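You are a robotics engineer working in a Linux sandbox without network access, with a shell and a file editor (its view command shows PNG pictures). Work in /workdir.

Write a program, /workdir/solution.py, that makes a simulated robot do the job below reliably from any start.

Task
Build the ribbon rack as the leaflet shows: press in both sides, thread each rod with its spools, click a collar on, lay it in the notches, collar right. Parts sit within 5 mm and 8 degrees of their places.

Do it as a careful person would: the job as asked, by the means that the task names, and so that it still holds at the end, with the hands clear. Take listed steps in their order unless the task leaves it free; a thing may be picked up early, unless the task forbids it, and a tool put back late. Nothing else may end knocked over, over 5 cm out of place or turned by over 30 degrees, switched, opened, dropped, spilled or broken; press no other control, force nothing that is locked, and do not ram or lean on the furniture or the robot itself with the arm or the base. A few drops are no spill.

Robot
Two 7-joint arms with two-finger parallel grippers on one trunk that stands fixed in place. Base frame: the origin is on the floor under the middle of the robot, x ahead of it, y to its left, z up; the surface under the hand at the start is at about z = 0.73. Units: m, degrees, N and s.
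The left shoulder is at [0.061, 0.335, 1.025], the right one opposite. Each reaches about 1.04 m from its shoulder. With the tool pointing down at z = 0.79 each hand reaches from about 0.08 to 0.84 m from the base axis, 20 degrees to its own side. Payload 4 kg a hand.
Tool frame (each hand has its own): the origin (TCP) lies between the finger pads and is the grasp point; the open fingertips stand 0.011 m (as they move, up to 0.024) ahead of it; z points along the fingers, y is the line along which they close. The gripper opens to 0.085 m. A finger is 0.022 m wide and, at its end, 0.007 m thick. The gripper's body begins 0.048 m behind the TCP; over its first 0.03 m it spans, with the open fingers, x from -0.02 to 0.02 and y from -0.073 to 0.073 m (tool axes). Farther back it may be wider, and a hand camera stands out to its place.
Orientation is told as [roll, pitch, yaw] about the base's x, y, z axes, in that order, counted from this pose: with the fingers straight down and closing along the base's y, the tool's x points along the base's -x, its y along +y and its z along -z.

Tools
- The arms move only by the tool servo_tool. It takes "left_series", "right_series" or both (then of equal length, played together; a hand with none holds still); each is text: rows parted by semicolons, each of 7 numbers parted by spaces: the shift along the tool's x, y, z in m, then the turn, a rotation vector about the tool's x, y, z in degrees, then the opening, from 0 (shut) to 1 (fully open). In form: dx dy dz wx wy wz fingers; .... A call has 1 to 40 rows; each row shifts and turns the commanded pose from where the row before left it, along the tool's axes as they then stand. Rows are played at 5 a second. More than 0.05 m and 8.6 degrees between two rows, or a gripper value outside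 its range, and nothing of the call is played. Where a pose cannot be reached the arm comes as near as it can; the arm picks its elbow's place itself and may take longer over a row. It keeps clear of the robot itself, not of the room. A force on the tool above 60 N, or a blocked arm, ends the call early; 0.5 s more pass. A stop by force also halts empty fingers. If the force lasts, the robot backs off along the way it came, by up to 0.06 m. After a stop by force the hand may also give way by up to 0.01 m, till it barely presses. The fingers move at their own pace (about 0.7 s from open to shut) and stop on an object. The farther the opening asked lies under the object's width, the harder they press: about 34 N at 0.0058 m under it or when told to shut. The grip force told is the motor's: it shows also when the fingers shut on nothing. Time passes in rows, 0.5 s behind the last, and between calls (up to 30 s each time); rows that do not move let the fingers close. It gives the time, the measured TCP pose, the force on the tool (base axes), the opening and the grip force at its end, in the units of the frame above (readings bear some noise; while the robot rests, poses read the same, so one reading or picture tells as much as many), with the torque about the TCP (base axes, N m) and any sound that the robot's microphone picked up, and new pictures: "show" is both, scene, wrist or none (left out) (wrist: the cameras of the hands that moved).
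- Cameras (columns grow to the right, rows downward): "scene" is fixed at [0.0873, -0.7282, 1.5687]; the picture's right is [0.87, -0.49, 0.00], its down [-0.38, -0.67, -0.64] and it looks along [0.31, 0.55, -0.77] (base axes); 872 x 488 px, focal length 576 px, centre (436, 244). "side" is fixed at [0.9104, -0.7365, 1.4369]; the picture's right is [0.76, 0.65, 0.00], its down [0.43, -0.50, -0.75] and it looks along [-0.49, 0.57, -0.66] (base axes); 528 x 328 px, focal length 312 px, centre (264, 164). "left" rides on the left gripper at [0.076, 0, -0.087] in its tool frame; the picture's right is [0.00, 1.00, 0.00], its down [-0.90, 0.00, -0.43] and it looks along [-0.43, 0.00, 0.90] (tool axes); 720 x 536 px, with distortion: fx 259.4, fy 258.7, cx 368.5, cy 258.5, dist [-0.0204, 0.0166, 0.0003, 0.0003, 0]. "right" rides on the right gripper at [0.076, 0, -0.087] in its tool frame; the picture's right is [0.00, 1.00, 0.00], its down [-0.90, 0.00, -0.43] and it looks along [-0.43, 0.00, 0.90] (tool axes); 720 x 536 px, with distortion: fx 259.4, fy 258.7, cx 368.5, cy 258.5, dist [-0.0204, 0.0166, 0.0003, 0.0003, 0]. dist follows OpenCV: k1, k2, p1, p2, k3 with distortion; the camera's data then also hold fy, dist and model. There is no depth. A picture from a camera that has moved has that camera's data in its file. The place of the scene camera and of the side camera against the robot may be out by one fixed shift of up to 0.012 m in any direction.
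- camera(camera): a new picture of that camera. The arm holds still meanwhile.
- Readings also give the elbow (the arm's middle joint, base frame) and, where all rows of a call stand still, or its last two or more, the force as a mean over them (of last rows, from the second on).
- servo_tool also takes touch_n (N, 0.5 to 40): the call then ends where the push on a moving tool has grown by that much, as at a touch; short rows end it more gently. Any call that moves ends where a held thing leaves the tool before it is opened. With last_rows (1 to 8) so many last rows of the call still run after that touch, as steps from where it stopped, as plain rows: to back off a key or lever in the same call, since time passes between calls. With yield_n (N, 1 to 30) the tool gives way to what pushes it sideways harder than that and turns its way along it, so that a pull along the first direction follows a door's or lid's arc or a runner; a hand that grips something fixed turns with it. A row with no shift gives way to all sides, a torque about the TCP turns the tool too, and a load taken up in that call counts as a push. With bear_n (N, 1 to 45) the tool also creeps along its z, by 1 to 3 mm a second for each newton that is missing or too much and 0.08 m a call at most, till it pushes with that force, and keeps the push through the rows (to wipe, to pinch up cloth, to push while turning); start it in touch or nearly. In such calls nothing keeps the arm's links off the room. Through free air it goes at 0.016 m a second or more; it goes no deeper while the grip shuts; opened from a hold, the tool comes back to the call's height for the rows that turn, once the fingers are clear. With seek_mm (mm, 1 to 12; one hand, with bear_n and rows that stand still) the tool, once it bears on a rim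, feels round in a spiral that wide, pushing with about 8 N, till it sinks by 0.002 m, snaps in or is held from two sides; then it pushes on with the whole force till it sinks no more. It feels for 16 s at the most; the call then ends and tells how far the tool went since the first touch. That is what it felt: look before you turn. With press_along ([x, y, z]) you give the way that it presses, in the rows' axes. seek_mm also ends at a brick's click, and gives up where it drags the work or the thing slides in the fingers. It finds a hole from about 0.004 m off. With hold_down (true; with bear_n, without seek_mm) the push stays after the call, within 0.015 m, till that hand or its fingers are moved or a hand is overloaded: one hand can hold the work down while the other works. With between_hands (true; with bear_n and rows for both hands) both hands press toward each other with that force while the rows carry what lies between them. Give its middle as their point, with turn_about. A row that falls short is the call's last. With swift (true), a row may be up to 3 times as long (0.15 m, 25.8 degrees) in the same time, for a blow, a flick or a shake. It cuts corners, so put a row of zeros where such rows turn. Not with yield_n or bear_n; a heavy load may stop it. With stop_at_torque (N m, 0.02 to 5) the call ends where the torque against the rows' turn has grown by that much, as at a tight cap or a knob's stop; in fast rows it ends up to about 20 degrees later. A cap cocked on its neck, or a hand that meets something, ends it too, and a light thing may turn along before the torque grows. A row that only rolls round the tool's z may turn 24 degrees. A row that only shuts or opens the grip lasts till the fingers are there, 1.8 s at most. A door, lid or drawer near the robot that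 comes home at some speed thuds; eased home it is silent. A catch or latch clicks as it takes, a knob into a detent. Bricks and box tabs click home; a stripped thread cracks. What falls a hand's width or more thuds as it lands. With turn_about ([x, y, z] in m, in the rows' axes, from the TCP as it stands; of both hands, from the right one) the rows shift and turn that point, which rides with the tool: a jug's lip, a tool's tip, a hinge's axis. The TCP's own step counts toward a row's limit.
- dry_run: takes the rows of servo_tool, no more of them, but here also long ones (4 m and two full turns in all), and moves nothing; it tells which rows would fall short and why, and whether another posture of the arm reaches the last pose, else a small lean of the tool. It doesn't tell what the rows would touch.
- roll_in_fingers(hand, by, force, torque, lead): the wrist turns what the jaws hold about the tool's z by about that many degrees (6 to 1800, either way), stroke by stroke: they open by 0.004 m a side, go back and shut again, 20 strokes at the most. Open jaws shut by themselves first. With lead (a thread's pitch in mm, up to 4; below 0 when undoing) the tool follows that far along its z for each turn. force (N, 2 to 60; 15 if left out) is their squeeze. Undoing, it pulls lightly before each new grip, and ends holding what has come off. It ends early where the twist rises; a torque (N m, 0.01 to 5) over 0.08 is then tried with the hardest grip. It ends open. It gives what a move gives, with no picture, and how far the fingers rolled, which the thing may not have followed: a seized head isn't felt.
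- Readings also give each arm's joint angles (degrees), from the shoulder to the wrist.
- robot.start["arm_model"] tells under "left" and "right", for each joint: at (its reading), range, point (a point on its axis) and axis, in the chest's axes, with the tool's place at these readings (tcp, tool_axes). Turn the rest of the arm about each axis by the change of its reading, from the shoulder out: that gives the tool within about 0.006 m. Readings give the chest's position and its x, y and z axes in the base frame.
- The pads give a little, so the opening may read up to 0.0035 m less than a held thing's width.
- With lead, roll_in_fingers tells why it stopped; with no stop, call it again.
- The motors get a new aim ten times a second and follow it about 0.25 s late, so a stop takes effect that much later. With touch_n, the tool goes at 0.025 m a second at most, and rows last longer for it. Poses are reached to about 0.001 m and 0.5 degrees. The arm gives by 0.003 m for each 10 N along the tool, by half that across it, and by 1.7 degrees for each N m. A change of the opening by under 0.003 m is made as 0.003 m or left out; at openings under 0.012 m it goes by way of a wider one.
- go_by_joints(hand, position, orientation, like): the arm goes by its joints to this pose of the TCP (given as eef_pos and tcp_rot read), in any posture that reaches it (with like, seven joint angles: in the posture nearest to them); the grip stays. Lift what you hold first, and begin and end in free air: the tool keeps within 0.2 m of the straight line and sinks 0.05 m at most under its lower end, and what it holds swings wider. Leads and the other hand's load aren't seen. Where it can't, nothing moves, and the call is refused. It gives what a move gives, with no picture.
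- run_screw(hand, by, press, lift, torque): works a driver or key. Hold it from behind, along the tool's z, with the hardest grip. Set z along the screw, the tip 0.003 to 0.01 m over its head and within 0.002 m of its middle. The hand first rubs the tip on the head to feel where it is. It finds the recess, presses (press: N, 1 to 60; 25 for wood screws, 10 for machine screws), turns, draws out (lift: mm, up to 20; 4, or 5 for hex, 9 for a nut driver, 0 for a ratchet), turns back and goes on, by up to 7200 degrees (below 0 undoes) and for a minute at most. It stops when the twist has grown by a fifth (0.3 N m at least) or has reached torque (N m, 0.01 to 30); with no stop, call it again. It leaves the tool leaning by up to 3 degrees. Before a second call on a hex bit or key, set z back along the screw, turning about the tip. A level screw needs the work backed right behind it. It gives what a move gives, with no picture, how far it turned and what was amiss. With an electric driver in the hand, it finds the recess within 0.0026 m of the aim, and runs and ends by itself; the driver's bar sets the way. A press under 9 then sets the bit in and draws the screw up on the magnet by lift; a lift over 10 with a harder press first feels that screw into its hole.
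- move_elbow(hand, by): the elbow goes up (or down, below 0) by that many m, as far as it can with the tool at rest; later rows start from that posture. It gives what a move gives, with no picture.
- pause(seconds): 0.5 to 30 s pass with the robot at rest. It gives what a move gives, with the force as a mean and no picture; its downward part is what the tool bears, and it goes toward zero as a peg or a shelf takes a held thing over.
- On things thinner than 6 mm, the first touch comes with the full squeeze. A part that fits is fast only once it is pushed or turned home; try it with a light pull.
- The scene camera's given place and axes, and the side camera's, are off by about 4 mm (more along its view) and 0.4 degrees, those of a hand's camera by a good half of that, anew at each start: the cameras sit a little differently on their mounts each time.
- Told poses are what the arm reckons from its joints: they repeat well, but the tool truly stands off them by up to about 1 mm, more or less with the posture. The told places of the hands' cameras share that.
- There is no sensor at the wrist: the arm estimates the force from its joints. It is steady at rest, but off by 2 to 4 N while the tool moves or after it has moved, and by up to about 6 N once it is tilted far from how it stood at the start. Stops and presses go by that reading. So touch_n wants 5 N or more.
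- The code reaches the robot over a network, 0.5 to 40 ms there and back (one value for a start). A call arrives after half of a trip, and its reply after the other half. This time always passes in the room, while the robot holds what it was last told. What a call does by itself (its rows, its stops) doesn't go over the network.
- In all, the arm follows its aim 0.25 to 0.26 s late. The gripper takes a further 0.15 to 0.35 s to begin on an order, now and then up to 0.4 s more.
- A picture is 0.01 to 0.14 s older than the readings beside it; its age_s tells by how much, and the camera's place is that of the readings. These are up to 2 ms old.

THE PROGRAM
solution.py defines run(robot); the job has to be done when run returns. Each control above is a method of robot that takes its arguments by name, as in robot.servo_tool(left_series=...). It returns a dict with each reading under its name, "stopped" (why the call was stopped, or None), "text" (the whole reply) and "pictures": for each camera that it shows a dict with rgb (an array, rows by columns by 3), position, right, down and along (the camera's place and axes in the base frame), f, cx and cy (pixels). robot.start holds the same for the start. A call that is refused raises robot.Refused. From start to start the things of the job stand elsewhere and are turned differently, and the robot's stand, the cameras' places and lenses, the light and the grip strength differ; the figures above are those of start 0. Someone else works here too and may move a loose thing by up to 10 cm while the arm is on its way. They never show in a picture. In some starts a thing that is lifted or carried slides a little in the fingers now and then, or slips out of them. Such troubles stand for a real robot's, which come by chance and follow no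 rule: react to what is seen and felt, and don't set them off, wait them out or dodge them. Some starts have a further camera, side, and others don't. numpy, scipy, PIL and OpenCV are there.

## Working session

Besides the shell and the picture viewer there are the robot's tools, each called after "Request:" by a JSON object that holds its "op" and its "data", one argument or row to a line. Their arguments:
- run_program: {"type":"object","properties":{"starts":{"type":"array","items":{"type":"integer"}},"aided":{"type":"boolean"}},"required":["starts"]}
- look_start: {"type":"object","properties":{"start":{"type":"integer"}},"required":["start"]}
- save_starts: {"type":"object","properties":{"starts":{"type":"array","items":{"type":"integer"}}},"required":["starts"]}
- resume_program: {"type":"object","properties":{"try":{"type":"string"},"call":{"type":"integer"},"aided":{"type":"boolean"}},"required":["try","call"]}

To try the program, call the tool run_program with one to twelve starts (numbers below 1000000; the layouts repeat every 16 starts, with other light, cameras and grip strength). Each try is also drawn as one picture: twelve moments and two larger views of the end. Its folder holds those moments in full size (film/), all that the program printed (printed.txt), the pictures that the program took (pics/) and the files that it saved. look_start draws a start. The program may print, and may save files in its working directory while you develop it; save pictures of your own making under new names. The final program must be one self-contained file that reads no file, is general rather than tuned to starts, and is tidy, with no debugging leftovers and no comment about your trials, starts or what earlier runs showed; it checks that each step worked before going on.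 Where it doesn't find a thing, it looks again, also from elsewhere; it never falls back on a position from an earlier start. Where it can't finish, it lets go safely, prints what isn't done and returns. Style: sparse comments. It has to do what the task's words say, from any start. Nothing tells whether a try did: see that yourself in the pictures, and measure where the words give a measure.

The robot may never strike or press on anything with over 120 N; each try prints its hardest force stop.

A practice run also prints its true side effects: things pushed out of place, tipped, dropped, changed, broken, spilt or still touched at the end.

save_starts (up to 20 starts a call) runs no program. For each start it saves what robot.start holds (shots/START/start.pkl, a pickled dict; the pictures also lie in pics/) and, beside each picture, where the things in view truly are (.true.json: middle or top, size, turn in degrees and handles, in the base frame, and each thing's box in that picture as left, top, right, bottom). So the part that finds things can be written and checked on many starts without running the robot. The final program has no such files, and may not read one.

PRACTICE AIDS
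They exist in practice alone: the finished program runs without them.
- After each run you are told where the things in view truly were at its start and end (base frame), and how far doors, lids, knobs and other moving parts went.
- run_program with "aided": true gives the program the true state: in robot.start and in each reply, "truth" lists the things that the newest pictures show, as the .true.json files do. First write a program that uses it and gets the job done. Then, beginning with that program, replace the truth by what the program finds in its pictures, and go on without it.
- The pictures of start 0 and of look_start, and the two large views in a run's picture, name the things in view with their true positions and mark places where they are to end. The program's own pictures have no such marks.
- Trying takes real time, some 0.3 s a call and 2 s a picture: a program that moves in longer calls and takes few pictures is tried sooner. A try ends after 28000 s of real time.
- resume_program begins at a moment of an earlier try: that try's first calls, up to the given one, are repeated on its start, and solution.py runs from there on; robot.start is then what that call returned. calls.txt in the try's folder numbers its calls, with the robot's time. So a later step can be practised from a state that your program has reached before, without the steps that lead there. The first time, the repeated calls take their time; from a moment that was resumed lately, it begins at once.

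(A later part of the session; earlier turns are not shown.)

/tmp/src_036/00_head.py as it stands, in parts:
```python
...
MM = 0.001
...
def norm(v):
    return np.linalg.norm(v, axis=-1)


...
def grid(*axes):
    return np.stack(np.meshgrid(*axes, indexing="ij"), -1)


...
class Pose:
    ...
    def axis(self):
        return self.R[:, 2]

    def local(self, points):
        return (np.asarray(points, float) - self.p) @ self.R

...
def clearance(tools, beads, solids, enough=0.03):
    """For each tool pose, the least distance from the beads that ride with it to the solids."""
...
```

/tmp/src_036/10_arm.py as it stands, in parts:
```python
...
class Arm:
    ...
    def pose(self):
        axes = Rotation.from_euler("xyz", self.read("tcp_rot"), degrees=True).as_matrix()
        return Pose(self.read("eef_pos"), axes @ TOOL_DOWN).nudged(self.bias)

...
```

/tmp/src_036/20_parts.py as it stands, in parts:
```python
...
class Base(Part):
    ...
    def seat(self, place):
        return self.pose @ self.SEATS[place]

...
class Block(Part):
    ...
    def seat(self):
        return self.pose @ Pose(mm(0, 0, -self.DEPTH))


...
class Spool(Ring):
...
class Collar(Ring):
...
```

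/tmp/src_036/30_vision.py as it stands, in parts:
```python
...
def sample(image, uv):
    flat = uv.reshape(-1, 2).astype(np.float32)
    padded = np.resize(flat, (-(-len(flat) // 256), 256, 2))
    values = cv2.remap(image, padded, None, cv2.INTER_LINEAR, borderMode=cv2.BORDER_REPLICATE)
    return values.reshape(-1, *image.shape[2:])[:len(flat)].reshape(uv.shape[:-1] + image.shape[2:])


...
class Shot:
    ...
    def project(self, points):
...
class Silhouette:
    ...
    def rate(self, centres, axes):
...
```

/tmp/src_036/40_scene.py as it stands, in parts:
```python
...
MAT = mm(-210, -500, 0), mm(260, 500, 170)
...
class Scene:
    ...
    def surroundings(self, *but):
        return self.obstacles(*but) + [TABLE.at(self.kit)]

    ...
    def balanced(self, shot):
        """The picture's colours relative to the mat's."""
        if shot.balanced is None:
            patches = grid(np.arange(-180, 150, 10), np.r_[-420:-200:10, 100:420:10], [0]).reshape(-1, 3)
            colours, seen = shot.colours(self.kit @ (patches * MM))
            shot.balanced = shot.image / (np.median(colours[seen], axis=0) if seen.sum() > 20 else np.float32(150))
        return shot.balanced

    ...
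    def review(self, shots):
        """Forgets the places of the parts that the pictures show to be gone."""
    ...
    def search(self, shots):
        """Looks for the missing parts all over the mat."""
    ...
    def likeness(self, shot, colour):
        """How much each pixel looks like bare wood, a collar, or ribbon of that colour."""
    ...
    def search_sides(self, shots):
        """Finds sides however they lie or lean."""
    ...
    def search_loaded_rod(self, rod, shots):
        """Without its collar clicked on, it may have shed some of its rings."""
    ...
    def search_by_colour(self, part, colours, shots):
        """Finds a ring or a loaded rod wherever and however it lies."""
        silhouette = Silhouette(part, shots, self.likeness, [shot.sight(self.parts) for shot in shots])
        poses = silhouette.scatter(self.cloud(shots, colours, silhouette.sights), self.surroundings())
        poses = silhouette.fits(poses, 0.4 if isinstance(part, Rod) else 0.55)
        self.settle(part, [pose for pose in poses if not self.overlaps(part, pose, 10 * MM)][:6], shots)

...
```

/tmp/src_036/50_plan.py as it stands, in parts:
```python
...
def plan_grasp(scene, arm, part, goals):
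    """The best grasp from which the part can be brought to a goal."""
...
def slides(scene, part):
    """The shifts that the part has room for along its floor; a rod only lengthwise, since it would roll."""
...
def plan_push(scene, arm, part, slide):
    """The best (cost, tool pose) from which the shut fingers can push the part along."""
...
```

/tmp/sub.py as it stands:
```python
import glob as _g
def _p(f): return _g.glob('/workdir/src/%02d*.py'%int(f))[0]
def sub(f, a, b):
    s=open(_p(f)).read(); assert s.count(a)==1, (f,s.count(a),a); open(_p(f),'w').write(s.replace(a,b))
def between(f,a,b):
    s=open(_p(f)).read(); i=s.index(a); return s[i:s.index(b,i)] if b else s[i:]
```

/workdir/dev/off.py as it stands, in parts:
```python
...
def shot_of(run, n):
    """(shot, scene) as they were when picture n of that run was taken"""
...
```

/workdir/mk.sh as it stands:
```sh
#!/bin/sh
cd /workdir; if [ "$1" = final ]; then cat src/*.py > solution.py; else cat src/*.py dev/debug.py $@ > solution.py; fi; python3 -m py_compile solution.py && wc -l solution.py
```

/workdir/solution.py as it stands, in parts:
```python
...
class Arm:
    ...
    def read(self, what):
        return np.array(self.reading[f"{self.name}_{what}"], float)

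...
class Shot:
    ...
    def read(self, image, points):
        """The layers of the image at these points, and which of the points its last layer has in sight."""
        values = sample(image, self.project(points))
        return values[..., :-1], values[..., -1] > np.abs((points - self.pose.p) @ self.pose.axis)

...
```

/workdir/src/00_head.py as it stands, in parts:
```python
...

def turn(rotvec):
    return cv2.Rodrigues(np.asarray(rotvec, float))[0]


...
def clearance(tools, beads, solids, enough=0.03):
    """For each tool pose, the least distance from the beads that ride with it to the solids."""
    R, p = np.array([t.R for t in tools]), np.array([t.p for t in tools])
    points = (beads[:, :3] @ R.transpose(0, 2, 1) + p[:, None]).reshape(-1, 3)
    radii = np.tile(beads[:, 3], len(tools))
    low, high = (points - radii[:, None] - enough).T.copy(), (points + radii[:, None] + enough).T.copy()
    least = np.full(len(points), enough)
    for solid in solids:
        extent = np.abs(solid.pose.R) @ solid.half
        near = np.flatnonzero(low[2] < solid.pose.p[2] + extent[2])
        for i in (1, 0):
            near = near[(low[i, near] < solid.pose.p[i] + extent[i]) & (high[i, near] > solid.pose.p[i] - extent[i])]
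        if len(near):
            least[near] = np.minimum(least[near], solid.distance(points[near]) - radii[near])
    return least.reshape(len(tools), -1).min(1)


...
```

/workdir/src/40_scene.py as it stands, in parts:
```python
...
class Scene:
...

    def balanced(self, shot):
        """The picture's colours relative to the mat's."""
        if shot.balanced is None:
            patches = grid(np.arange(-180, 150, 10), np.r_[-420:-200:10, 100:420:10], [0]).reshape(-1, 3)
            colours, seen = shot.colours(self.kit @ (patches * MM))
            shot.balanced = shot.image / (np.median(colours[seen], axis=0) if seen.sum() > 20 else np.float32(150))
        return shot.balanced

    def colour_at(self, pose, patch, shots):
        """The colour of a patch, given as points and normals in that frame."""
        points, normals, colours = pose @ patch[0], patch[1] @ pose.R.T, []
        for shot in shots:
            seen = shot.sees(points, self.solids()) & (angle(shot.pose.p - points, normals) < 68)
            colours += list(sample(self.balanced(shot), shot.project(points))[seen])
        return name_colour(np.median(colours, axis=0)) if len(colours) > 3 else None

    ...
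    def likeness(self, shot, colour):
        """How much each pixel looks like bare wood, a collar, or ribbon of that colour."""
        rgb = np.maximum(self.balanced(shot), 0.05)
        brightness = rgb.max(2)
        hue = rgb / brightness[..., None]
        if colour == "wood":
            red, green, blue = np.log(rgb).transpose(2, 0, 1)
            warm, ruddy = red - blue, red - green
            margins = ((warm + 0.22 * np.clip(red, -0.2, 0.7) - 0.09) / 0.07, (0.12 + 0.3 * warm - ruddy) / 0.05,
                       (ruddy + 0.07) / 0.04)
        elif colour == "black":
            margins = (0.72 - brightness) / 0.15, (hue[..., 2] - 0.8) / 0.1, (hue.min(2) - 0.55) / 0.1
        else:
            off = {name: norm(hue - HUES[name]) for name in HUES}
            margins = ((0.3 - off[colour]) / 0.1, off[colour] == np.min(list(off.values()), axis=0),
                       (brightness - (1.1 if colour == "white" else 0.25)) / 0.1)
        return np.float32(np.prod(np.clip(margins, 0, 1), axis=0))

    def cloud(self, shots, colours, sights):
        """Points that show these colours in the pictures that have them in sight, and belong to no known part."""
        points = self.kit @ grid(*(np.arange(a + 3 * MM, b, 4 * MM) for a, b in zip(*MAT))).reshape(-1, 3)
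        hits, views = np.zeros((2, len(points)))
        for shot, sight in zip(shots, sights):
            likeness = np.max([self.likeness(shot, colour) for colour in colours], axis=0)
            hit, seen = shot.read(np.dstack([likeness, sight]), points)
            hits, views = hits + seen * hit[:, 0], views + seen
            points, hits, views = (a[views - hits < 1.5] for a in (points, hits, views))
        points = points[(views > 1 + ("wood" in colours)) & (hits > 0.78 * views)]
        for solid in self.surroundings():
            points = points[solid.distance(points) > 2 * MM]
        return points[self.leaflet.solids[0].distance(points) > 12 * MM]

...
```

```bash
cd /workdir && ./mk.sh final && (python3 -m pyflakes solution.py 2>&1 | head); awk 'length>120' solution.py | wc -l; grep -n "open(\|pickle\|truth\|print(\|#" solution.py | head -40; cat src/30_vision.py; rm -rf /tmp/src_037; cp -r src /tmp/src_037
```

```text
2199 solution.py
python3.13: No module named pyflakes
0
28:# ---------------------------------------------------------------- geometry
204:# ---------------------------------------------------------------- the hand's shape
234:# ---------------------------------------------------------------- one arm
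403:# ---------------------------------------------------------------- the kit's parts
723:# ---------------------------------------------------------------- pictures
1080:# ---------------------------------------------------------------- what lies where
1085:# In the kit's frame, whose origin is under the middle of the base.
1411:# ---------------------------------------------------------------- choosing grasps and ways
1655:# ---------------------------------------------------------------- looking, taking and placing
1659:# Where the cameras go and what they look at, in mm from the foot of the base.
1984:# ---------------------------------------------------------------- the job
2199:        print(f"Given up ({reason}). Still to do: {', '.join(builder.left_to_do())}.")


# ---------------------------------------------------------------- pictures

def sample(image, uv):
    flat = uv.reshape(-1, 2).astype(np.float32)
    padded = np.resize(flat, (-(-len(flat) // 256), 256, 2))
    values = cv2.remap(image, padded, None, cv2.INTER_LINEAR, borderMode=cv2.BORDER_REPLICATE)
    return values.reshape(-1, *image.shape[2:])[:len(flat)].reshape(uv.shape[:-1] + image.shape[2:])


def grain(image):
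    """For each pixel the doubled direction of the edge there: of length 1 on a clear edge, 0 on a plain face."""
    gx, gy = (cv2.Sobel(image, cv2.CV_32F, 1 - i, i, scale=1 / 8) for i in (0, 1))
    xx, yy, xy = (np.sum(a * b, -1) for a, b in ((gx, gx), (gy, gy), (gx, gy)))
    return np.stack([xx - yy, 2 * xy], -1) / (xx + yy + 40)[..., None]


def doubled(normals):
    return np.stack([normals[..., 0] ** 2 - normals[..., 1] ** 2, 2 * normals[..., 0] * normals[..., 1]], -1)


class Shot:
    """A picture from a hand's camera. Its own mount takes up the error of the arm's reckoning in that posture."""
    MOUNT_SPREAD = 0.7, 0.2

    def __init__(self, picture, arm):
        self.arm, self.gap = arm, round(arm.gap / MM)
        self.told, self.mount = camera_pose(picture), HERE
        self.tool = self.told @ arm.lens.inv
        self.focal = vec(picture["f"], picture.get("fy", picture["f"]))
        self.middle = vec(picture["cx"], picture["cy"])
        self.dist = np.array(picture.get("dist", np.zeros(5)), float)
        rgb = picture["rgb"].astype(np.float32)
        self.size = vec(rgb.shape[1], rgb.shape[0])
        self.balanced = None
        self.image = cv2.GaussianBlur(rgb, (0, 0), 0.7) * np.float32(150 / max(np.median(rgb[:len(rgb) // 2]), 40))
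        self.vivid = self.image + 2.5 * (self.image - self.image.mean(2, keepdims=True))

    @property
    def pose(self):
        return self.told @ self.arm.mount @ self.mount

    def grain(self):
        return grain(self.vivid)

    def hand(self):
        return [solid.at(self.tool) for solid in hand_solids(self.gap)[:15]]

    def unhidden(self):
        """1 for the pixels that look past the hand."""
        width, height = self.size.astype(int)
        uv = np.mgrid[3:height:6, 3:width:6][::-1].transpose(1, 2, 0)
        rays = np.c_[((uv - self.middle) / self.focal).reshape(-1, 2), np.ones(uv.size // 2)]
        hidden = np.any([solid.hides(self.pose.p, self.pose @ rays, 3 * MM) for solid in self.hand], axis=0)
        mask = cv2.resize(np.float32(~hidden).reshape(uv.shape[:2]), (width, height))
        mask[[0, 1, -2, -1]] = mask[:, [0, 1, -2, -1]] = 0
        return mask

    def sight(self, parts, masked=()):
        """For each pixel how far ahead the view is free of these parts; 0 on the hand and on the masked solids."""
        sight = np.full_like(self.unhidden, 9)
        beads = np.vstack([np.c_[part.pose @ part.beads[:, :3], part.beads[:, 3]] for part in parts])
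        depths, uv = self.pose.local(beads[:, :3])[:, 2], np.int32(np.round(self.project(beads[:, :3])))
        for i in np.argsort(-depths)[:np.sum(depths > 0.04)]:
            cv2.circle(sight, uv[i], int(1 + beads[i, 3] * self.focal[0] / depths[i]), depths[i] + 0.01, -1)
        for beads in map(Solid.beads, masked):
            cv2.fillConvexPoly(sight, cv2.convexHull(np.int32(np.round(self.project(beads[beads[:, 3] == 0, :3])))), 0)
        return sight * (self.unhidden > 0.5)

    def read(self, image, points):
        """The layers of the image at these points, and which of the points its last layer has in sight."""
        values = sample(image, self.project(points))
        return values[..., :-1], values[..., -1] > np.abs((points - self.pose.p) @ self.pose.axis)

    def project(self, points):
        q = self.pose.local(points)
        x, y = (np.clip(q[..., i] / np.maximum(q[..., 2], 1e-4), -3, 3) for i in (0, 1))
        k1, k2, p1, p2, k3 = self.dist
        r = x * x + y * y
        gain = 1 + r * (k1 + r * (k2 + r * k3))
        bent = [x * gain + 2 * p1 * x * y + p2 * (r + 2 * x * x), y * gain + p1 * (r + 2 * y * y) + 2 * p2 * x * y]
        return np.stack(bent, -1) * self.focal + self.middle

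    def colours(self, points):
        """The colours at far points, and which of them the hand does not hide."""
        uv = self.project(points)
        return sample(self.image, uv), sample(self.unhidden, uv) > 0.9

    def sees(self, points, solids):
        uv = self.project(points)
        seen = np.all((uv > 4) & (uv < self.size - 5), axis=1)
        if seen.any():
            eye, middle = self.pose.p, points[seen].mean(0)
            spread, way = norm(points[seen] - middle).max(), unit(middle - eye)
            for solid in self.hand + solids:
                if norm(np.cross(solid.pose.p - eye, way)) < spread + norm(solid.half) + 3 * MM:
                    seen &= ~solid.hides(eye, points, (1.5 if solid in self.hand else -0.3) * MM)
        return seen

    def trace(self, part, solids):
        """The part's visible outline: points, their pixels, and the outline's normals in the picture."""
        points, tangents = part.outline(self.pose.p)
        seen = isinstance(part, Pads) | self.sees(points, solids)
        points, tangents = points[seen], tangents[seen]
        uv = self.project(points)
        return points, uv, unit(self.project(points + 1e-4 * tangents) - uv)[:, ::-1] * [1, -1]

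    def agreement(self, uv, normals):
        return np.sum(sample(self.grain, uv) * doubled(normals), -1)

    def best_slide(self, uv, normals, limit):
        span = np.arange(-round(limit), round(limit) + 1)
        slides = np.array(list(itertools.product(span, span)), float)
        every = 1 + len(uv) // 120
        uv, normals = uv[::every] + slides[:, None], normals[::every]
        contrast = np.sqrt(norm(sample(self.vivid, uv + normals) - sample(self.vivid, uv - normals)))
        score = (self.agreement(uv, normals) * np.minimum(contrast, 8)).mean(1)
        return slides[np.argmax(score * (1 - 0.15 * (norm(slides) / max(limit, 1)) ** 2))]

    def nearest_edges(self, uv, normals, reach):
        """Along each normal: the offset of the best edge within reach, and a weight for it."""
        offsets = np.arange(-reach - 1, reach + 1.01, 0.5)
        across = uv[:, None] + offsets[:, None] * normals[:, None]
        profile = sum(sample(self.vivid, across + k * normals[:, None, ::-1] * [1, -1]) for k in (-1, 0, 1)) / 3
        slope, offsets = norm(profile[:, 2:] - profile[:, :-2]), offsets[1:-1]
        peaks = (slope[:, 1:-1] >= slope[:, :-2]) & (slope[:, 1:-1] > slope[:, 2:])
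        aligned = np.maximum(self.agreement(across[:, 2:-2], normals[:, None]), 0)
        score = peaks * aligned * np.sqrt(slope[:, 1:-1]) * np.exp(-(offsets[1:-1] / reach) ** 2)
        rows, best = np.arange(len(uv)), score.argmax(1)
        a, b, c = (slope[rows, best + k] for k in range(3))
        fine = np.clip(0.25 * (a - c) / np.minimum(a - 2 * b + c, -1e-6), -0.25, 0.25)
        return offsets[best + 1] + fine, (score.max(1) > 0) * aligned[rows, best] ** 2


class Guess:
    """What is known of a part's pose beforehand: its spread in mm and degrees, along these axes."""

    def __init__(self, part, shift, spin, axes=np.eye(3), pivot=None, shots=None):
        self.part, self.pose, self.shots = part, part.pose, shots
        self.pivot = part.pose.local(part.centre if pivot is None else pivot)
        spreads = (np.ones(3) * shift * MM, np.radians(np.ones(3) * spin))
        self.weights = np.zeros((6, 6))
        for i, spread in zip((0, 3), spreads):
            self.weights[i:i + 3, i:i + 3] = axes @ np.diag(spread ** -2.0) @ axes.T

    def strayed(self):
        now, then = self.part.pose, self.pose
        return np.r_[now @ self.pivot - then @ self.pivot, turn_of(now.R @ then.R.T)]

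    def nudge(self, twist):
        pivot, spin = self.part.pose @ self.pivot, turn(twist[3:])
        self.part.pose = Pose(pivot + twist[:3] + spin @ (self.part.pose.p - pivot), spin @ self.part.pose.R)


def adjust(guesses, shots, scenery, slide=0.0, reaches=(3, 2, 1.5), calibrate=()):
    """Moves the parts, and the mounts of the arms and shots to calibrate, till the outlines lie on the pictures' edges.
    Returns for each part the share of its visible outline that does, and how many points of it are visible."""
    size = 6 * (len(guesses) + len(calibrate))
    for round_, reach in enumerate(reaches):
        matches, tally = [], np.zeros((len(guesses), 2))
        for i, guess in enumerate(guesses):
            others = [solid for part in scenery if part is not guess.part for solid in part.solids]
            for shot in guess.shots or shots:
                points, uv, normals = shot.trace(guess.part, others)
                if len(points) < 8:
                    continue
                if slide and round_ == 0:
                    pixels = slide * shot.focal[0] / norm(points[0] - shot.pose.p)
                    uv = uv + shot.best_slide(uv, normals, min(30, pixels))
                offsets, weights = shot.nearest_edges(uv, normals, reach)
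                tally[i] += np.sum(np.sqrt(weights) * (np.abs(offsets) < 1.2)), len(points)
                found = uv + offsets[:, None] * normals
                matches.append((i, shot, guess.part.pose.local(points), found, normals, weights))
        for step in range(4):
            H, b = np.zeros((size, size)), np.zeros(size)
            for i, shot, local, found, normals, weights in matches:
                points = guesses[i].part.pose @ local
                uv = shot.project(points + 1e-5 * np.eye(4, 3)[:, None])
                miss = np.sum((found - uv[3]) * normals, 1)
                pull = np.sum((uv[:3] - uv[3]) * normals, 2).T / 1e-5
                J = np.zeros((len(points), size))
                J[:, 6 * i:6 * i + 6] = np.c_[pull, np.cross(points - guesses[i].part.pose @ guesses[i].pivot, pull)]
                for j, camera in enumerate(calibrate, len(guesses)):
                    if camera in (shot, shot.arm):
                        eye = shot.pose
                        J[:, 6 * j:6 * j + 6] = -np.c_[pull @ eye.R, np.cross(points - eye.p, pull) @ eye.R]
                scale = reach / 3 if step or round_ else 30
                weights = weights / (1 + (miss / scale) ** 2)
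                H, b = H + J.T @ (J * weights[:, None]), b + J.T @ (weights * miss)
            for i, guess in enumerate(guesses):
                H[6 * i:6 * i + 6, 6 * i:6 * i + 6] += guess.weights
                b[6 * i:6 * i + 6] -= guess.weights @ guess.strayed()
            for j, camera in enumerate(calibrate, len(guesses)):
                firmness = np.repeat(camera.MOUNT_SPREAD * vec(MM, np.pi / 180), 3) ** -2
                H[6 * j:6 * j + 6, 6 * j:6 * j + 6] += np.diag(firmness)
                b[6 * j:6 * j + 6] -= firmness * HERE.twist_to(camera.mount)
            twists = np.linalg.solve(H, b).reshape(-1, 6)
            for guess, twist in zip(guesses, twists):
                guess.nudge(twist)
            for camera, twist in zip(calibrate, twists[len(guesses):]):
                camera.mount = camera.mount @ HERE.nudged(twist)
    return tally[:, 0] / np.maximum(tally[:, 1], 1), tally[:, 1]


def calibrate_on_pads(arm, shots):
    """Finds where the camera sits on the hand from its view of the open fingers."""
    fits = []
    for shot in shots:
        pads = Pads(shot.tool)
        support = adjust([Guess(pads, 5, 0.001)], [shot], [], 7 * MM, (6, 4, 3, 2))[0][0]
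        fits.append((support, (shot.tool.p - pads.pose.p) @ shot.pose.R))
    best = max(support for support, _ in fits)
    arm.mount = arm.mount @ Pose(np.median([shift for support, shift in fits if support > 0.85 * best], axis=0))


def best_shift(part, shots, scenery, shifts):
    """Of these shifts, the one that lays the part's outline best on the pictures' edges, and how well."""
    solids = [solid for other in scenery if other is not part for solid in other.solids]
    total, count = np.zeros(len(shifts)), 20
    for shot in shots:
        points, _, normals = shot.trace(part, solids)
        if len(points):
            total += shot.agreement(shot.project(points + shifts[:, None]), normals).sum(1)
            count += len(points)
    return total.max() / count, shifts[total.argmax()]


class Chart:
    """The edges that several pictures show on level planes over a stretch of the table."""
    CELL = 1.5 * MM

    def __init__(self, shots, low, high):
        self.shots, self.levels = shots, {}
        self.points = grid(*(np.arange(a, b, self.CELL) for a, b in zip(low[:2], high)), [0])[:, :, 0]

    def level(self, height):
        if height not in self.levels:
            total, count = 0, 0.5
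            for shot in self.shots:
                colours, seen = shot.colours(self.points + height * MM * UP)
                total, count = total + grain(colours) * seen[..., None], count + seen[..., None]
            self.levels[height] = np.float32(total / count)
        return self.levels[height]

    def match(self, points, tangents):
        cells, heights = np.round(points[:, :2] / self.CELL).astype(int), np.round(points[:, 2] / MM / 2) * 2
        middle, total = np.abs(cells).max(), 0
        for height in set(heights):
            here, kernel = heights == height, np.zeros((2 * middle + 1, 2 * middle + 1, 2), np.float32)
            np.add.at(kernel, tuple((cells[here] + middle).T), -doubled(tangents[here, 1::-1]) / len(cells))
            for i in (0, 1):
                total += cv2.filter2D(self.level(height)[..., i], -1, kernel[..., i], borderType=cv2.BORDER_CONSTANT)
        return total

    def candidates(self, part, floor, attitude, count):
        """The best places, as (score, pose), for the part resting on the floor in one of its attitudes."""
        rest, yaws = part.rests[attitude]
        part = copy.copy(part)
        part.pose = rest.shifted(floor * UP)
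        points, tangents = part.outline(10 * UP)
        top = np.abs(tangents[:, 2]) < 0.4
        for solid in part.solids:
            top &= ~solid.hides(10 * UP, points + MM * UP, 0.3 * MM)
        spins = [about(UP, yaw) for yaw in yaws]
        scores = np.array([self.match(points[top] @ spin.T, tangents[top] @ spin.T) for spin in spins])
        best, found = scores.max(0), []
        for _ in range(count):
            cell = np.unravel_index(best.argmax(), best.shape)
            found.append((best[cell], Pose(self.points[cell], spins[scores[:, cell[0], cell[1]].argmax()]) @ part.pose))
            best[norm(self.points - self.points[cell]) < 22 * MM] = -1
        return found


class Silhouette:
    """Rates poses of a part by the colours that its probes fall on in several pictures."""

    def __init__(self, part, shots, likeness, sights):
        points, colours, weights = zip(*part.probes)
        names = sorted(set(colours))
        self.part, self.shots, self.sights, self.random = part, shots, sights, np.random.default_rng(0)
        self.points, self.weights = mm(*points) - part.CENTRE, np.array(weights)
        self.layers = [names.index(colour) for colour in colours]
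        self.maps = [np.dstack([cv2.GaussianBlur(likeness(shot, name), (0, 0), 1.5) for name in names] + [sight])
                     for shot, sight in zip(shots, sights)]

    def rate(self, centres, axes):
        total, count = 0, 10
        for shot, image in zip(self.shots, self.maps):
            along, toward = axes[..., 2], unit(shot.pose.p - centres)
            if isinstance(self.part, Ring):
                along = along * np.sign(np.sum(along * toward, -1, keepdims=True))
            if not isinstance(self.part, Side):
                sideways = unit(np.cross(along, toward))
                axes = np.stack([np.cross(sideways, along), sideways, along], -1)
            values, seen = shot.read(image, centres[:, None] + self.points @ axes.transpose(0, 2, 1))
            likeness = values[:, np.arange(len(self.points)), self.layers]
            if isinstance(self.part, Side):
                seen = seen * np.sum(axes[..., 1] * toward, -1, keepdims=True) ** 2
            total = total + ((likeness - (self.weights < 0)) * seen) @ self.weights
            count = count + seen @ np.abs(self.weights)
        return total / count

    def scatter(self, cloud, solids):
        """The best of many random poses about the cloud's points and outside the solids, no two of them alike."""
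        if not len(cloud):
            return []
        centres = self.random.choice(cloud, 15000) + self.random.normal(size=(15000, 3)) * 8 * MM
        axes = Rotation.from_quat(self.random.normal(size=(15000, 4))).as_matrix()
        scores, poses = self.rate(centres, axes), []
        scores -= np.any([solid.distance(centres) < 3 * MM for solid in solids], axis=0)
        for _ in range(16):
            best = scores.argmax()
            poses.append(Pose(centres[best], axes[best]) @ Pose(-self.part.CENTRE))
            near = norm(centres - centres[best]) < 0.03
            scores -= near * (0.03 + (angle(axes[..., 2], axes[best, :, 2]) < 30))
        return poses

    def climb(self, pose):
        """The best score and pose that random steps from this pose lead to."""
        centre, R = pose @ self.part.CENTRE, pose.R
        for spread in mm(12, 9, 6, 4, 3, 2, 1.5, 1):
            steps = spread * self.random.normal(size=(3, 150, 3)) * self.random.random((3, 150, 1))
            steps[:, 0] = 0
            centres = centre + steps[0] + 3 * steps[1, :, :1] * R[:, 2] * isinstance(self.part, Rod)
            axes = Rotation.from_rotvec(steps[2] / min(np.abs(self.points).max(), 0.08)).as_matrix() @ R
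            scores = self.rate(centres, axes)
            centre, R = centres[scores.argmax()], axes[scores.argmax()]
        return scores.max(), Pose(centre, R) @ Pose(-self.part.CENTRE)

    def fits(self, poses, least=0.6):
        """The good poses to be found from these, the best first."""
        return [pose for score, pose in sorted(map(self.climb, poses), key=lambda fit: -fit[0]) if score > least]


def stretches(cloud, count):
    """The middles and directions of straight stretches, as long as a rod, that the cloud fills best."""
    random, found = np.random.default_rng(0), []
    while len(found) < count and len(cloud) > 15:
        some = cloud[random.permutation(len(cloud))[:1500]]
        first, second = np.nonzero(np.abs(norm(some[:150, None] - some) - 0.07) < 0.04)
        pairs = random.permutation(len(first))[:600]
        if not len(pairs):
            break
        middles, axes = (some[first[pairs]] + some[second[pairs]]) / 2, unit(some[first[pairs]] - some[second[pairs]])
        along = np.einsum("ijk,ik->ij", some - middles[:, None], axes)
        aside = np.sqrt(np.abs(norm(some - middles[:, None]) ** 2 - along ** 2)) + (np.abs(along) > 0.08)
        near, beside = aside < 4 * MM, np.abs(aside - 16 * MM) < 4 * MM
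        filled = lambda a, keep: len(set(np.round(a[keep] / (6 * MM))))
        best = np.argmax([filled(a, keep) - 0.7 * filled(a, shun) for a, keep, shun in zip(along, near, beside)])
        middle, axis = middles[best] + axes[best] * np.median(along[best, near[best]]), axes[best]
        found.append((middle, axis))
        cloud = cloud[(norm(np.cross(cloud - middle, axis)) > 9 * MM) | (norm(cloud - middle) > 0.08)]
    return found
```

Request:
{"op": "run_program", "data": {
  "starts": [112,113,114,115,116,117,118,119,120,121,122,123]
}}

```text
start 112: the simulator could not run this start; take another

start 113: the simulator could not run this start; take another

start 114: the simulator could not run this start; take another

start 115: the simulator could not run this start; take another

start 116: the simulator could not run this start; take another

start 117: the simulator could not run this start; take another

start 118: the simulator could not run this start; take another

start 119: the simulator could not run this start; take another

start 120: the simulator could not run this start; take another

start 121: the simulator could not run this start; take another

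start 122: the simulator could not run this start; take another

start 123: the simulator could not run this start; take another
```

```bash
cd /workdir; df -h /workdir /tmp; du -sh runs shots pics v 2>/dev/null; ls -d runs/03[6-9]* ; ls -la runs/038* 2>/dev/null | head -20; free -m; python3 -c "import ast;ast.parse(open('solution.py').read());print('ok')"
```

```text
Filesystem      Size  Used Avail Use% Mounted on
/dev/vda        252G   15G   67G  19% /
/dev/vda        252G   15G   67G  19% /
13G	runs
187M	shots
4.0K	pics
44M	v
runs/036_start102
runs/036_start103
runs/036_start106
runs/036_start108
runs/036_start111
runs/036_start83
runs/036_start98
runs/036_start99
runs/037_start102
runs/038_start112
runs/038_start113
runs/038_start114
runs/038_start115
runs/038_start116
runs/038_start117
runs/038_start118
runs/038_start119
runs/038_start120
runs/038_start121
runs/038_start122
runs/038_start123
runs/038_start112:
total 124
drwxr-xr-x   4 agent agent   4096 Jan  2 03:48 .
drwxr-xr-x 121 agent agent   4096 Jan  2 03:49 ..
drwxr-xr-x   2 agent agent   4096 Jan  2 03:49 .link
drwxr-xr-x   2 agent agent   4096 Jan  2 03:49 pics
-rw-r--r--   1 agent agent      0 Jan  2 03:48 printed.txt
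-rw-r--r--   1 agent agent 107421 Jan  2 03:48 solution.py

runs/038_start113:
total 124
drwxr-xr-x   4 agent agent   4096 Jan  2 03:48 .
drwxr-xr-x 121 agent agent   4096 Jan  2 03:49 ..
drwxr-xr-x   2 agent agent   4096 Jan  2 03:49 .link
drwxr-xr-x   2 agent agent   4096 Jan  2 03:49 pics
-rw-r--r--   1 agent agent      0 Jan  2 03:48 printed.txt
-rw-r--r--   1 agent agent 107421 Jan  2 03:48 solution.py

runs/038_start114:
total 124
               total        used        free      shared  buff/cache   available
Mem:            3984         369        3645          13         187        3615
Swap:              0           0           0
ok
```

```bash
cd /workdir && for d in runs/038_*; do echo $d $(ls $d/pics | wc -l) $(ls -la $d/.link | wc -l); done; ls -la runs/038_start112/pics runs/038_start112/.link | head -30; dmesg 2>/dev/null | tail -5; ps aux --sort=-rss | head -5 | cut -c1-160
```

```text
runs/038_start112 28 78
runs/038_start113 28 78
runs/038_start114 28 74
runs/038_start115 28 78
runs/038_start116 28 76
runs/038_start117 28 76
runs/038_start118 28 74
runs/038_start119 28 74
runs/038_start120 28 74
runs/038_start121 28 74
runs/038_start122 28 78
runs/038_start123 28 78
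runs/038_start112/.link:
total 304
drwxr-xr-x 2 agent agent 4096 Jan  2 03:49 .
drwxr-xr-x 4 agent agent 4096 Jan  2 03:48 ..
-rw-r--r-- 1 agent agent 3123 Jan  1  1970 answer0
-rw-r--r-- 1 agent agent   95 Jan  1  1970 answer1
-rw-r--r-- 1 agent agent 1837 Jan  1  1970 answer10
-rw-r--r-- 1 agent agent   88 Jan  1  1970 answer11
-rw-r--r-- 1 agent agent   95 Jan  1  1970 answer12
-rw-r--r-- 1 agent agent 1839 Jan  1  1970 answer13
-rw-r--r-- 1 agent agent   88 Jan  1  1970 answer14
-rw-r--r-- 1 agent agent   95 Jan  1  1970 answer15
-rw-r--r-- 1 agent agent 1843 Jan  1  1970 answer16
-rw-r--r-- 1 agent agent   88 Jan  1  1970 answer17
-rw-r--r-- 1 agent agent   95 Jan  1  1970 answer18
-rw-r--r-- 1 agent agent 1681 Jan  1  1970 answer19
-rw-r--r-- 1 agent agent 1823 Jan  1  1970 answer2
-rw-r--r-- 1 agent agent 1839 Jan  1  1970 answer20
-rw-r--r-- 1 agent agent   88 Jan  1  1970 answer21
-rw-r--r-- 1 agent agent   95 Jan  1  1970 answer22
-rw-r--r-- 1 agent agent 1837 Jan  1  1970 answer23
-rw-r--r-- 1 agent agent   95 Jan  1  1970 answer24
-rw-r--r-- 1 agent agent 1835 Jan  1  1970 answer25
-rw-r--r-- 1 agent agent   86 Jan  1  1970 answer26
-rw-r--r-- 1 agent agent   95 Jan  1  1970 answer27
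-rw-r--r-- 1 agent agent 1673 Jan  1  1970 answer28
-rw-r--r-- 1 agent agent 1839 Jan  1  1970 answer29
-rw-r--r-- 1 agent agent   95 Jan  1  1970 answer3
-rw-r--r-- 1 agent agent   86 Jan  1  1970 answer30
-rw-r--r-- 1 agent agent   95 Jan  1  1970 answer31
USER       PID %CPU %MEM    VSZ   RSS TTY      STAT START   TIME COMMAND
root         1  0.3  0.3  67624 14788 ?        S<Ll Jan01   4:19 /process_api --firecracker-init --addr 0.0.0.0:2024 --max-ws-buffer-size 32768 --block-local-co
agent    14012  0.0  0.1   7112  4232 ?        R    04:00   0:00 ps aux --sort=-rss
agent      450  0.0  0.0   6260  3756 ?        Ss   Jan01   0:00 bash /dev/fd/3
```

```bash
cd /workdir && export OMP_NUM_THREADS=1 OPENBLAS_NUM_THREADS=1; grep -n "vivid\|balanced" src/*.py dev/*.py | cut -c1-170; cat > /tmp/e.py <<'E'
exec(open('/tmp/sub.py').read())
sub(0, '''def turn(rotvec):''', '''def in_batches(function, size, *sequences):
    """The function's results, worked out for so many items at a time to spare memory."""
    starts = range(0, len(sequences[0]), size)
    return np.concatenate([function(*(items[i:i + size] for items in sequences)) for i in starts])


def turn(rotvec):''')
sub(0, '''    R, p = np.array([t.R for t in tools]), np.array([t.p for t in tools])
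''', '''    size = 1 + 60000 // len(beads)
    if len(tools) > size:
        return in_batches(lambda some: clearance(some, beads, solids, enough), size, tools)
    R, p = np.array([t.R for t in tools]), np.array([t.p for t in tools])
''')
sub(30, '''def grain(image):''', '''def vivid(colours):
    return colours + 2.5 * (colours - colours.mean(-1, keepdims=True))


def grain(image):''')
sub(30, '''        self.balanced = None
''', '')
sub(30, '''        self.vivid = self.image + 2.5 * (self.image - self.image.mean(2, keepdims=True))
''', '')
sub(30, "grain(self.vivid)", "grain(vivid(self.image))")
sub(30, "norm(sample(self.vivid, uv + normals) - sample(self.vivid, uv - normals))", "norm(vivid(sample(self.image, uv + normals) - sample(self.image, uv - normals)))")
sub(30, "profile = sum(sample(self.vivid, across", "profile = sum(sample(self.image, across")
sub(30, "norm(profile[:, 2:] - profile[:, :-2])", "norm(vivid(profile[:, 2:] - profile[:, :-2]))")
sub(30, "scores, poses = self.rate(centres, axes), []", "scores, poses = in_batches(self.rate, 1000, centres, axes), []")
sub(30, "        self.arm, self.gap = arm, round(arm.gap / MM)\n", "        self.arm, self.gap, self.mat_colour = arm, round(arm.gap / MM), None\n")
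sub(40, between(40, "    def balanced(self, shot):", "    def colour_at"), '''    def mat_colour(self, shot):
        if shot.mat_colour is None:
            patches = grid(np.arange(-180, 150, 10), np.r_[-420:-200:10, 100:420:10], [0]).reshape(-1, 3)
            colours, seen = shot.colours(self.kit @ (patches * MM))
            shot.mat_colour = np.median(colours[seen], axis=0) if seen.sum() > 20 else np.float32(150)
        return shot.mat_colour

''')
sub(40, "list(sample(self.balanced(shot), shot.project(points))[seen])", "list(sample(shot.image, shot.project(points))[seen] / self.mat_colour(shot))")
sub(40, "np.maximum(self.balanced(shot), 0.05)", "np.maximum(shot.image / self.mat_colour(shot), 0.05)")
sub(40, between(40, "        points = self.kit @ grid(*(np.arange(a + 3 * MM", "        for solid in self.surroundings():"), '''        def showing(points):
            points, (hits, views) = self.kit @ points, np.zeros((2, len(points)))
            for shot, image in zip(shots, maps):
                hit, seen = shot.read(image, points)
                hits, views = hits + seen * hit[:, 0], views + seen
                points, hits, views = (a[views - hits < 1.5] for a in (points, hits, views))
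            return points[(views > 1 + ("wood" in colours)) & (hits > 0.78 * views)]

        maps = [np.dstack([np.max([self.likeness(shot, colour) for colour in colours], axis=0), np.float32(sight)])
                for shot, sight in zip(shots, sights)]
        space = grid(*(np.arange(a + 3 * MM, b, 4 * MM, np.float32) for a, b in zip(*MAT)))
        points = in_batches(showing, 60000, space.reshape(-1, 3))
''')
E
python3 /tmp/e.py; python3 - <<'E'
exec(open('/workdir/dev/off.py').read())
print(sample(np.zeros((5,5,2),np.float32), np.zeros((0,2))).shape)
E
```

```text
src/30_vision.py:36:        self.balanced = None
src/30_vision.py:38:        self.vivid = self.image + 2.5 * (self.image - self.image.mean(2, keepdims=True))
src/30_vision.py:46:        return grain(self.vivid)
src/30_vision.py:120:        contrast = np.sqrt(norm(sample(self.vivid, uv + normals) - sample(self.vivid, uv - normals)))
src/30_vision.py:128:        profile = sum(sample(self.vivid, across + k * normals[:, None, ::-1] * [1, -1]) for k in (-1, 0, 1)) / 3
src/40_scene.py:121:    def balanced(self, shot):
src/40_scene.py:123:        if shot.balanced is None:
src/40_scene.py:126:            shot.balanced = shot.image / (np.median(colours[seen], axis=0) if seen.sum() > 20 else np.float32(150))
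src/40_scene.py:127:        return shot.balanced
src/40_scene.py:134:            colours += list(sample(self.balanced(shot), shot.project(points))[seen])
src/40_scene.py:230:        rgb = np.maximum(self.balanced(shot), 0.05)Traceback (most recent call last):
  File "<stdin>", line 2, in <module>
  File "/workdir/src/30_vision.py", line 8, in sample
    values = cv2.remap(image, padded, None, cv2.INTER_LINEAR, borderMode=cv2.BORDER_REPLICATE)
cv2.error: OpenCV(4.12.0) /io/opencv/modules/imgproc/src/imgwarp.cpp:1703: error: (-215:Assertion failed) !_map1.empty() in function 'remap'
```

```bash
cd /workdir && export OMP_NUM_THREADS=1 OPENBLAS_NUM_THREADS=1; cat > /tmp/e.py <<'E'
exec(open('/tmp/sub.py').read())
sub(30, "(-(-len(flat) // 256), 256, 2)", "(len(flat) // 256 + 1, 256, 2)")
E
python3 /tmp/e.py; cat >> /tmp/mem.py <<'E'
sc.sides[0].pose=None
T('sides',lambda:sc.search_sides(shots)); print(sc.sides[0].pose and sc.kit.local(sc.sides[0].centre)*1e3)
r=sc.rings[5]; c=r.centre; r.pose=None
T('colour',lambda:sc.search_by_colour(r,[r.colour],shots)); print(r.pose and (r.centre-c)*1e3)
rod=sc.rods[0]; rod.rings=[Spool(c) for c in ('red','gold','green','white')]+[Collar()]; rod.fastened=True; rod.pose=None
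T('loaded',lambda:sc.search_loaded_rod(rod,shots))
T('push',lambda:[plan_push(sc,arms[0],sc.sides[1],s) for s in list(slides(sc,sc.sides[1]))[:2]])
T('planside',lambda:plan_grasp(sc,arms[0],sc.sides[1],[(0,sc.base.seat('left'))]))
E
python3 /tmp/mem.py 036_start102
```

```text
import 82.40625 82.15234375
shots 137.99609375 137.734375
pads 162 161  0.1s
anchor 172 188  0.3s
pads 179 188  0.2s
pads 194 193  0.3s
cal 194 194  1.0s
leaf 194 194  0.0s
    search_rests 237 236
    search_rests 237 236
    search_sides 237 236
    cloud 233 267
    search_bare_rods 235 277
    search_rests 240 277
    search_rests 240 277
    search_rests 240 277
    search_rests 240 277
    search_rests 240 277
    search_rests 240 277
search 240 277  15.3s
cal 240 277  3.6s
spots 241 277  12.7s
spots 241 277  0.6s
plan 241 277  0.6s
plan 241 277  0.0s
view 241 277  0.1s
    cloud 251 294
    search_sides 209 294
sides 209 294  3.9s
None
    cloud 268 329
    search_by_colour 225 329
colour 225 329  4.2s
[ 0.09 -0.07  0.04]
    cloud 296 365
    search_by_colour 202 365
    search_bare_rods 202 365
loaded 202 365  11.4s
push 202 365  0.3s
planside 202 365  0.0s
```

```bash
cd /workdir && export OMP_NUM_THREADS=1 OPENBLAS_NUM_THREADS=1; diff <(cat /tmp/src_037/*.py) <(cat src/*.py) | head -120; (python3 /tmp/s.py 0 1 2 3 4 5 6 7 > /tmp/r1.txt 2>&1 & python3 /tmp/s.py 8 9 10 11 12 13 14 15 > /tmp/r2.txt 2>&1; wait); cut -c1-200 /tmp/r1.txt /tmp/r2.txt
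```

```text
49a50,55
> def in_batches(function, size, *sequences):
>     """The function's results, worked out for so many items at a time to spare memory."""
>     starts = range(0, len(sequences[0]), size)
>     return np.concatenate([function(*(items[i:i + size] for items in sequences)) for i in starts])
> 
> 
188a195,197
>     size = 1 + 60000 // len(beads)
>     if len(tools) > size:
>         return in_batches(lambda some: clearance(some, beads, solids, enough), size, tools)
727c736
<     padded = np.resize(flat, (-(-len(flat) // 256), 256, 2))
---
>     padded = np.resize(flat, (len(flat) // 256 + 1, 256, 2))
731a741,744
> def vivid(colours):
>     return colours + 2.5 * (colours - colours.mean(-1, keepdims=True))
> 
> 
748c761
<         self.arm, self.gap = arm, round(arm.gap / MM)
---
>         self.arm, self.gap, self.mat_colour = arm, round(arm.gap / MM), None
756d768
<         self.balanced = None
758d769
<         self.vivid = self.image + 2.5 * (self.image - self.image.mean(2, keepdims=True))
766c777
<         return grain(self.vivid)
---
>         return grain(vivid(self.image))
840c851
<         contrast = np.sqrt(norm(sample(self.vivid, uv + normals) - sample(self.vivid, uv - normals)))
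---
>         contrast = np.sqrt(norm(vivid(sample(self.image, uv + normals) - sample(self.image, uv - normals))))
848,849c859,860
<         profile = sum(sample(self.vivid, across + k * normals[:, None, ::-1] * [1, -1]) for k in (-1, 0, 1)) / 3
<         slope, offsets = norm(profile[:, 2:] - profile[:, :-2]), offsets[1:-1]
---
>         profile = sum(sample(self.image, across + k * normals[:, None, ::-1] * [1, -1]) for k in (-1, 0, 1)) / 3
>         slope, offsets = norm(vivid(profile[:, 2:] - profile[:, :-2])), offsets[1:-1]
1033c1044
<         scores, poses = self.rate(centres, axes), []
---
>         scores, poses = in_batches(self.rate, 1000, centres, axes), []
1198,1200c1209,1210
<     def balanced(self, shot):
<         """The picture's colours relative to the mat's."""
<         if shot.balanced is None:
---
>     def mat_colour(self, shot):
>         if shot.mat_colour is None:
1203,1204c1213,1214
<             shot.balanced = shot.image / (np.median(colours[seen], axis=0) if seen.sum() > 20 else np.float32(150))
<         return shot.balanced
---
>             shot.mat_colour = np.median(colours[seen], axis=0) if seen.sum() > 20 else np.float32(150)
>         return shot.mat_colour
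1211c1221
<             colours += list(sample(self.balanced(shot), shot.project(points))[seen])
---
>             colours += list(sample(shot.image, shot.project(points))[seen] / self.mat_colour(shot))
1307c1317
<         rgb = np.maximum(self.balanced(shot), 0.05)
---
>         rgb = np.maximum(shot.image / self.mat_colour(shot), 0.05)
1325,1332c1335,1346
<         points = self.kit @ grid(*(np.arange(a + 3 * MM, b, 4 * MM) for a, b in zip(*MAT))).reshape(-1, 3)
<         hits, views = np.zeros((2, len(points)))
<         for shot, sight in zip(shots, sights):
<             likeness = np.max([self.likeness(shot, colour) for colour in colours], axis=0)
<             hit, seen = shot.read(np.dstack([likeness, sight]), points)
<             hits, views = hits + seen * hit[:, 0], views + seen
<             points, hits, views = (a[views - hits < 1.5] for a in (points, hits, views))
<         points = points[(views > 1 + ("wood" in colours)) & (hits > 0.78 * views)]
---
>         def showing(points):
>             points, (hits, views) = self.kit @ points, np.zeros((2, len(points)))
>             for shot, image in zip(shots, maps):
>                 hit, seen = shot.read(image, points)
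>                 hits, views = hits + seen * hit[:, 0], views + seen
>                 points, hits, views = (a[views - hits < 1.5] for a in (points, hits, views))
>             return points[(views > 1 + ("wood" in colours)) & (hits > 0.78 * views)]
> 
>         maps = [np.dstack([np.max([self.likeness(shot, colour) for colour in colours], axis=0), np.float32(sight)])
>                 for shot, sight in zip(shots, sights)]
>         space = grid(*(np.arange(a + 3 * MM, b, 4 * MM, np.float32) for a, b in zip(*MAT)))
>         points = in_batches(showing, 60000, space.reshape(-1, 3))
0 19s  | spools [-0.7  0.5 -1.3] max 3.4 min sup 80 | rods 1.8/77 1.6/74 1.5/79 | sides 74 73
1 20s  | spools [ 0.5  0.6 -1.3] max 2.3 min sup 83 | rods 1.1/71 1.2/75 1.2/75 | sides 71 75
2 18s  | spools [-0.1  0.8 -0.6] max 2.3 min sup 71 | rods 1.6/78 1.5/72 1.7/73 | sides 72 74
3 19s  | spools [ 0.9 -0.6  0.1] max 2.0 min sup 76 | rods 1.4/72 1.1/77 1.1/79 | sides 71 76
4 19s  | spools [-0.5  0.6 -0.9] max 2.5 min sup 76 | rods 1.6/68 1.5/72 1.4/73 | sides 69 66
5 20s  | spools [-0.4  1.1 -1. ] max 2.5 min sup 83 | rods 1.4/73 2.1/70 1.5/77 | sides 74 73
6 25s  | spools [-0.1  0.3 -0.9] max 1.8 min sup 74 | rods 1.1/79 1.0/71 0.3/72 | sides 63 65
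7 19s  | spools [ 0.4  0.4 -0.8] max 2.0 min sup 81 | rods 0.6/72 0.7/75 0.8/70 | sides 69 69
8 19s  | spools [-0.5  0.9 -0.8] max 2.7 min sup 79 | rods 1.7/73 1.7/80 1.6/77 | sides 71 71
9 19s  | spools [ 0.  -0.2 -1.3] max 2.1 min sup 72 | rods 1.7/73 0.4/73 0.6/69 | sides 71 70
10 19s  | spools [ 0.3  0.3 -1. ] max 2.4 min sup 80 | rods 0.6/73 0.8/75 0.6/74 | sides 73 73
11 23s  | spools [-0.1  1.  -0.4] max 2.5 min sup 79 | rods 1.4/77 1.4/77 1.3/74 | sides 72 74 red spool tilt 20 sup 88
12 19s  | spools [-0.9  0.9 -1.7] max 2.8 min sup 81 | rods 1.4/74 1.2/75 1.7/77 | sides 73 72
13 26s  | spools [ 1.1  0.8 -0.5] max 2.6 min sup 78 | rods 1.5/73 1.3/75 1.3/79 | sides 78 79 pink spool tilt 17 sup 78
14 21s  | spools [ 0.7 -0.5 -0. ] max 1.5 min sup 80 | rods 1.1/77 0.9/76 1.3/77 | sides 73 75
15 19s  | spools [-0.2  0.5 -1. ] max 2.3 min sup 76 | rods 1.0/72 0.5/72 0.8/74 | sides 72 70
```

```bash
cd /workdir && export OMP_NUM_THREADS=1 OPENBLAS_NUM_THREADS=1; cat > /tmp/cmp.py <<'E'
import sys
src=sys.argv[1]
exec(open('/workdir/dev/off.py').read().replace('/workdir/src/',src+'/'))
for run,first in (('036_start102',15),('036_start102',33),('036_start102',41)):
    shots=[]
    for n in range(first,first+8):
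        s,W=shot_of(run,n); shots.append(s)
    for p in W.movable: pass
    W.review(shots); lost=W.missing; W.search(shots)
    print(run,first,[(str(p),p.pose and (W.kit.local(p.centre)*1e3).round(1),p.pose and p.pose.axis.round(2)) for p in lost])
E
grep -n "LOOK_AGAIN" -A1 runs/036_start102/log.txt | cut -c1-60 | head -12; (python3 /tmp/cmp.py /tmp/src_037 > /tmp/c1.txt 2>&1 & python3 /tmp/cmp.py /workdir/src > /tmp/c2.txt 2>&1; wait); cat /tmp/c1.txt; echo; cat /tmp/c2.txt
```

```text
41: 142.3 LOOK_AGAIN
42- 145.6   shot 17 left bias [ 0.7 -1.1 -0.3] j [-75.  27. 
--
175: 390.9 LOOK_AGAIN
176- 393.2   shot 33 right bias [-0.4  0.4 -0.7] j [  0.  46
--
188: 477.2 LOOK_AGAIN
189- 479.6   shot 41 right bias [-0.4  0.4 -0.7] j [ -3.  52
--
295: 702.7 LOOK_AGAIN
296- 705.1   shot 62 right bias [-0.4  0.6 -0.5] j [  8.  52
036_start102 15 [('rod', array([115.6, 368.5,  24.9]), array([-0.86, -0.48,  0.16])), ('white spool', array([ 81.4, 364. ,   9.8]), array([ 0., -0.,  1.]))]
036_start102 33 [('side', array([   5.2, -110.7,   17.9]), array([0.01, 0.99, 0.14]))]
036_start102 41 [('side', array([ -75.2, -111.8,   16. ]), array([-0.  ,  0.99,  0.12]))]

036_start102 15 [('rod', array([115.5, 368.5,  24.9]), array([-0.86, -0.48,  0.17])), ('white spool', array([ 81.4, 364. ,   9.8]), array([ 0., -0.,  1.]))]
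036_start102 33 [('side', array([   5.2, -110.7,   17.9]), array([0.01, 0.99, 0.14]))]
036_start102 41 [('side', array([ -75.2, -111.8,   16. ]), array([-0.  ,  0.99,  0.12]))]
```

```bash
cd /workdir && ./mk.sh final && awk 'length>120' solution.py | wc -l && rm -rf /tmp/src_039 && cp -r src /tmp/src_039; (nohup sh -c 'for i in $(seq 1 2400); do free -m | awk "/Mem/{print \$3}"; sleep 3; done' > /tmp/memlog.txt 2>&1 &) ; echo started
```

```text
2213 solution.py
0
started
```

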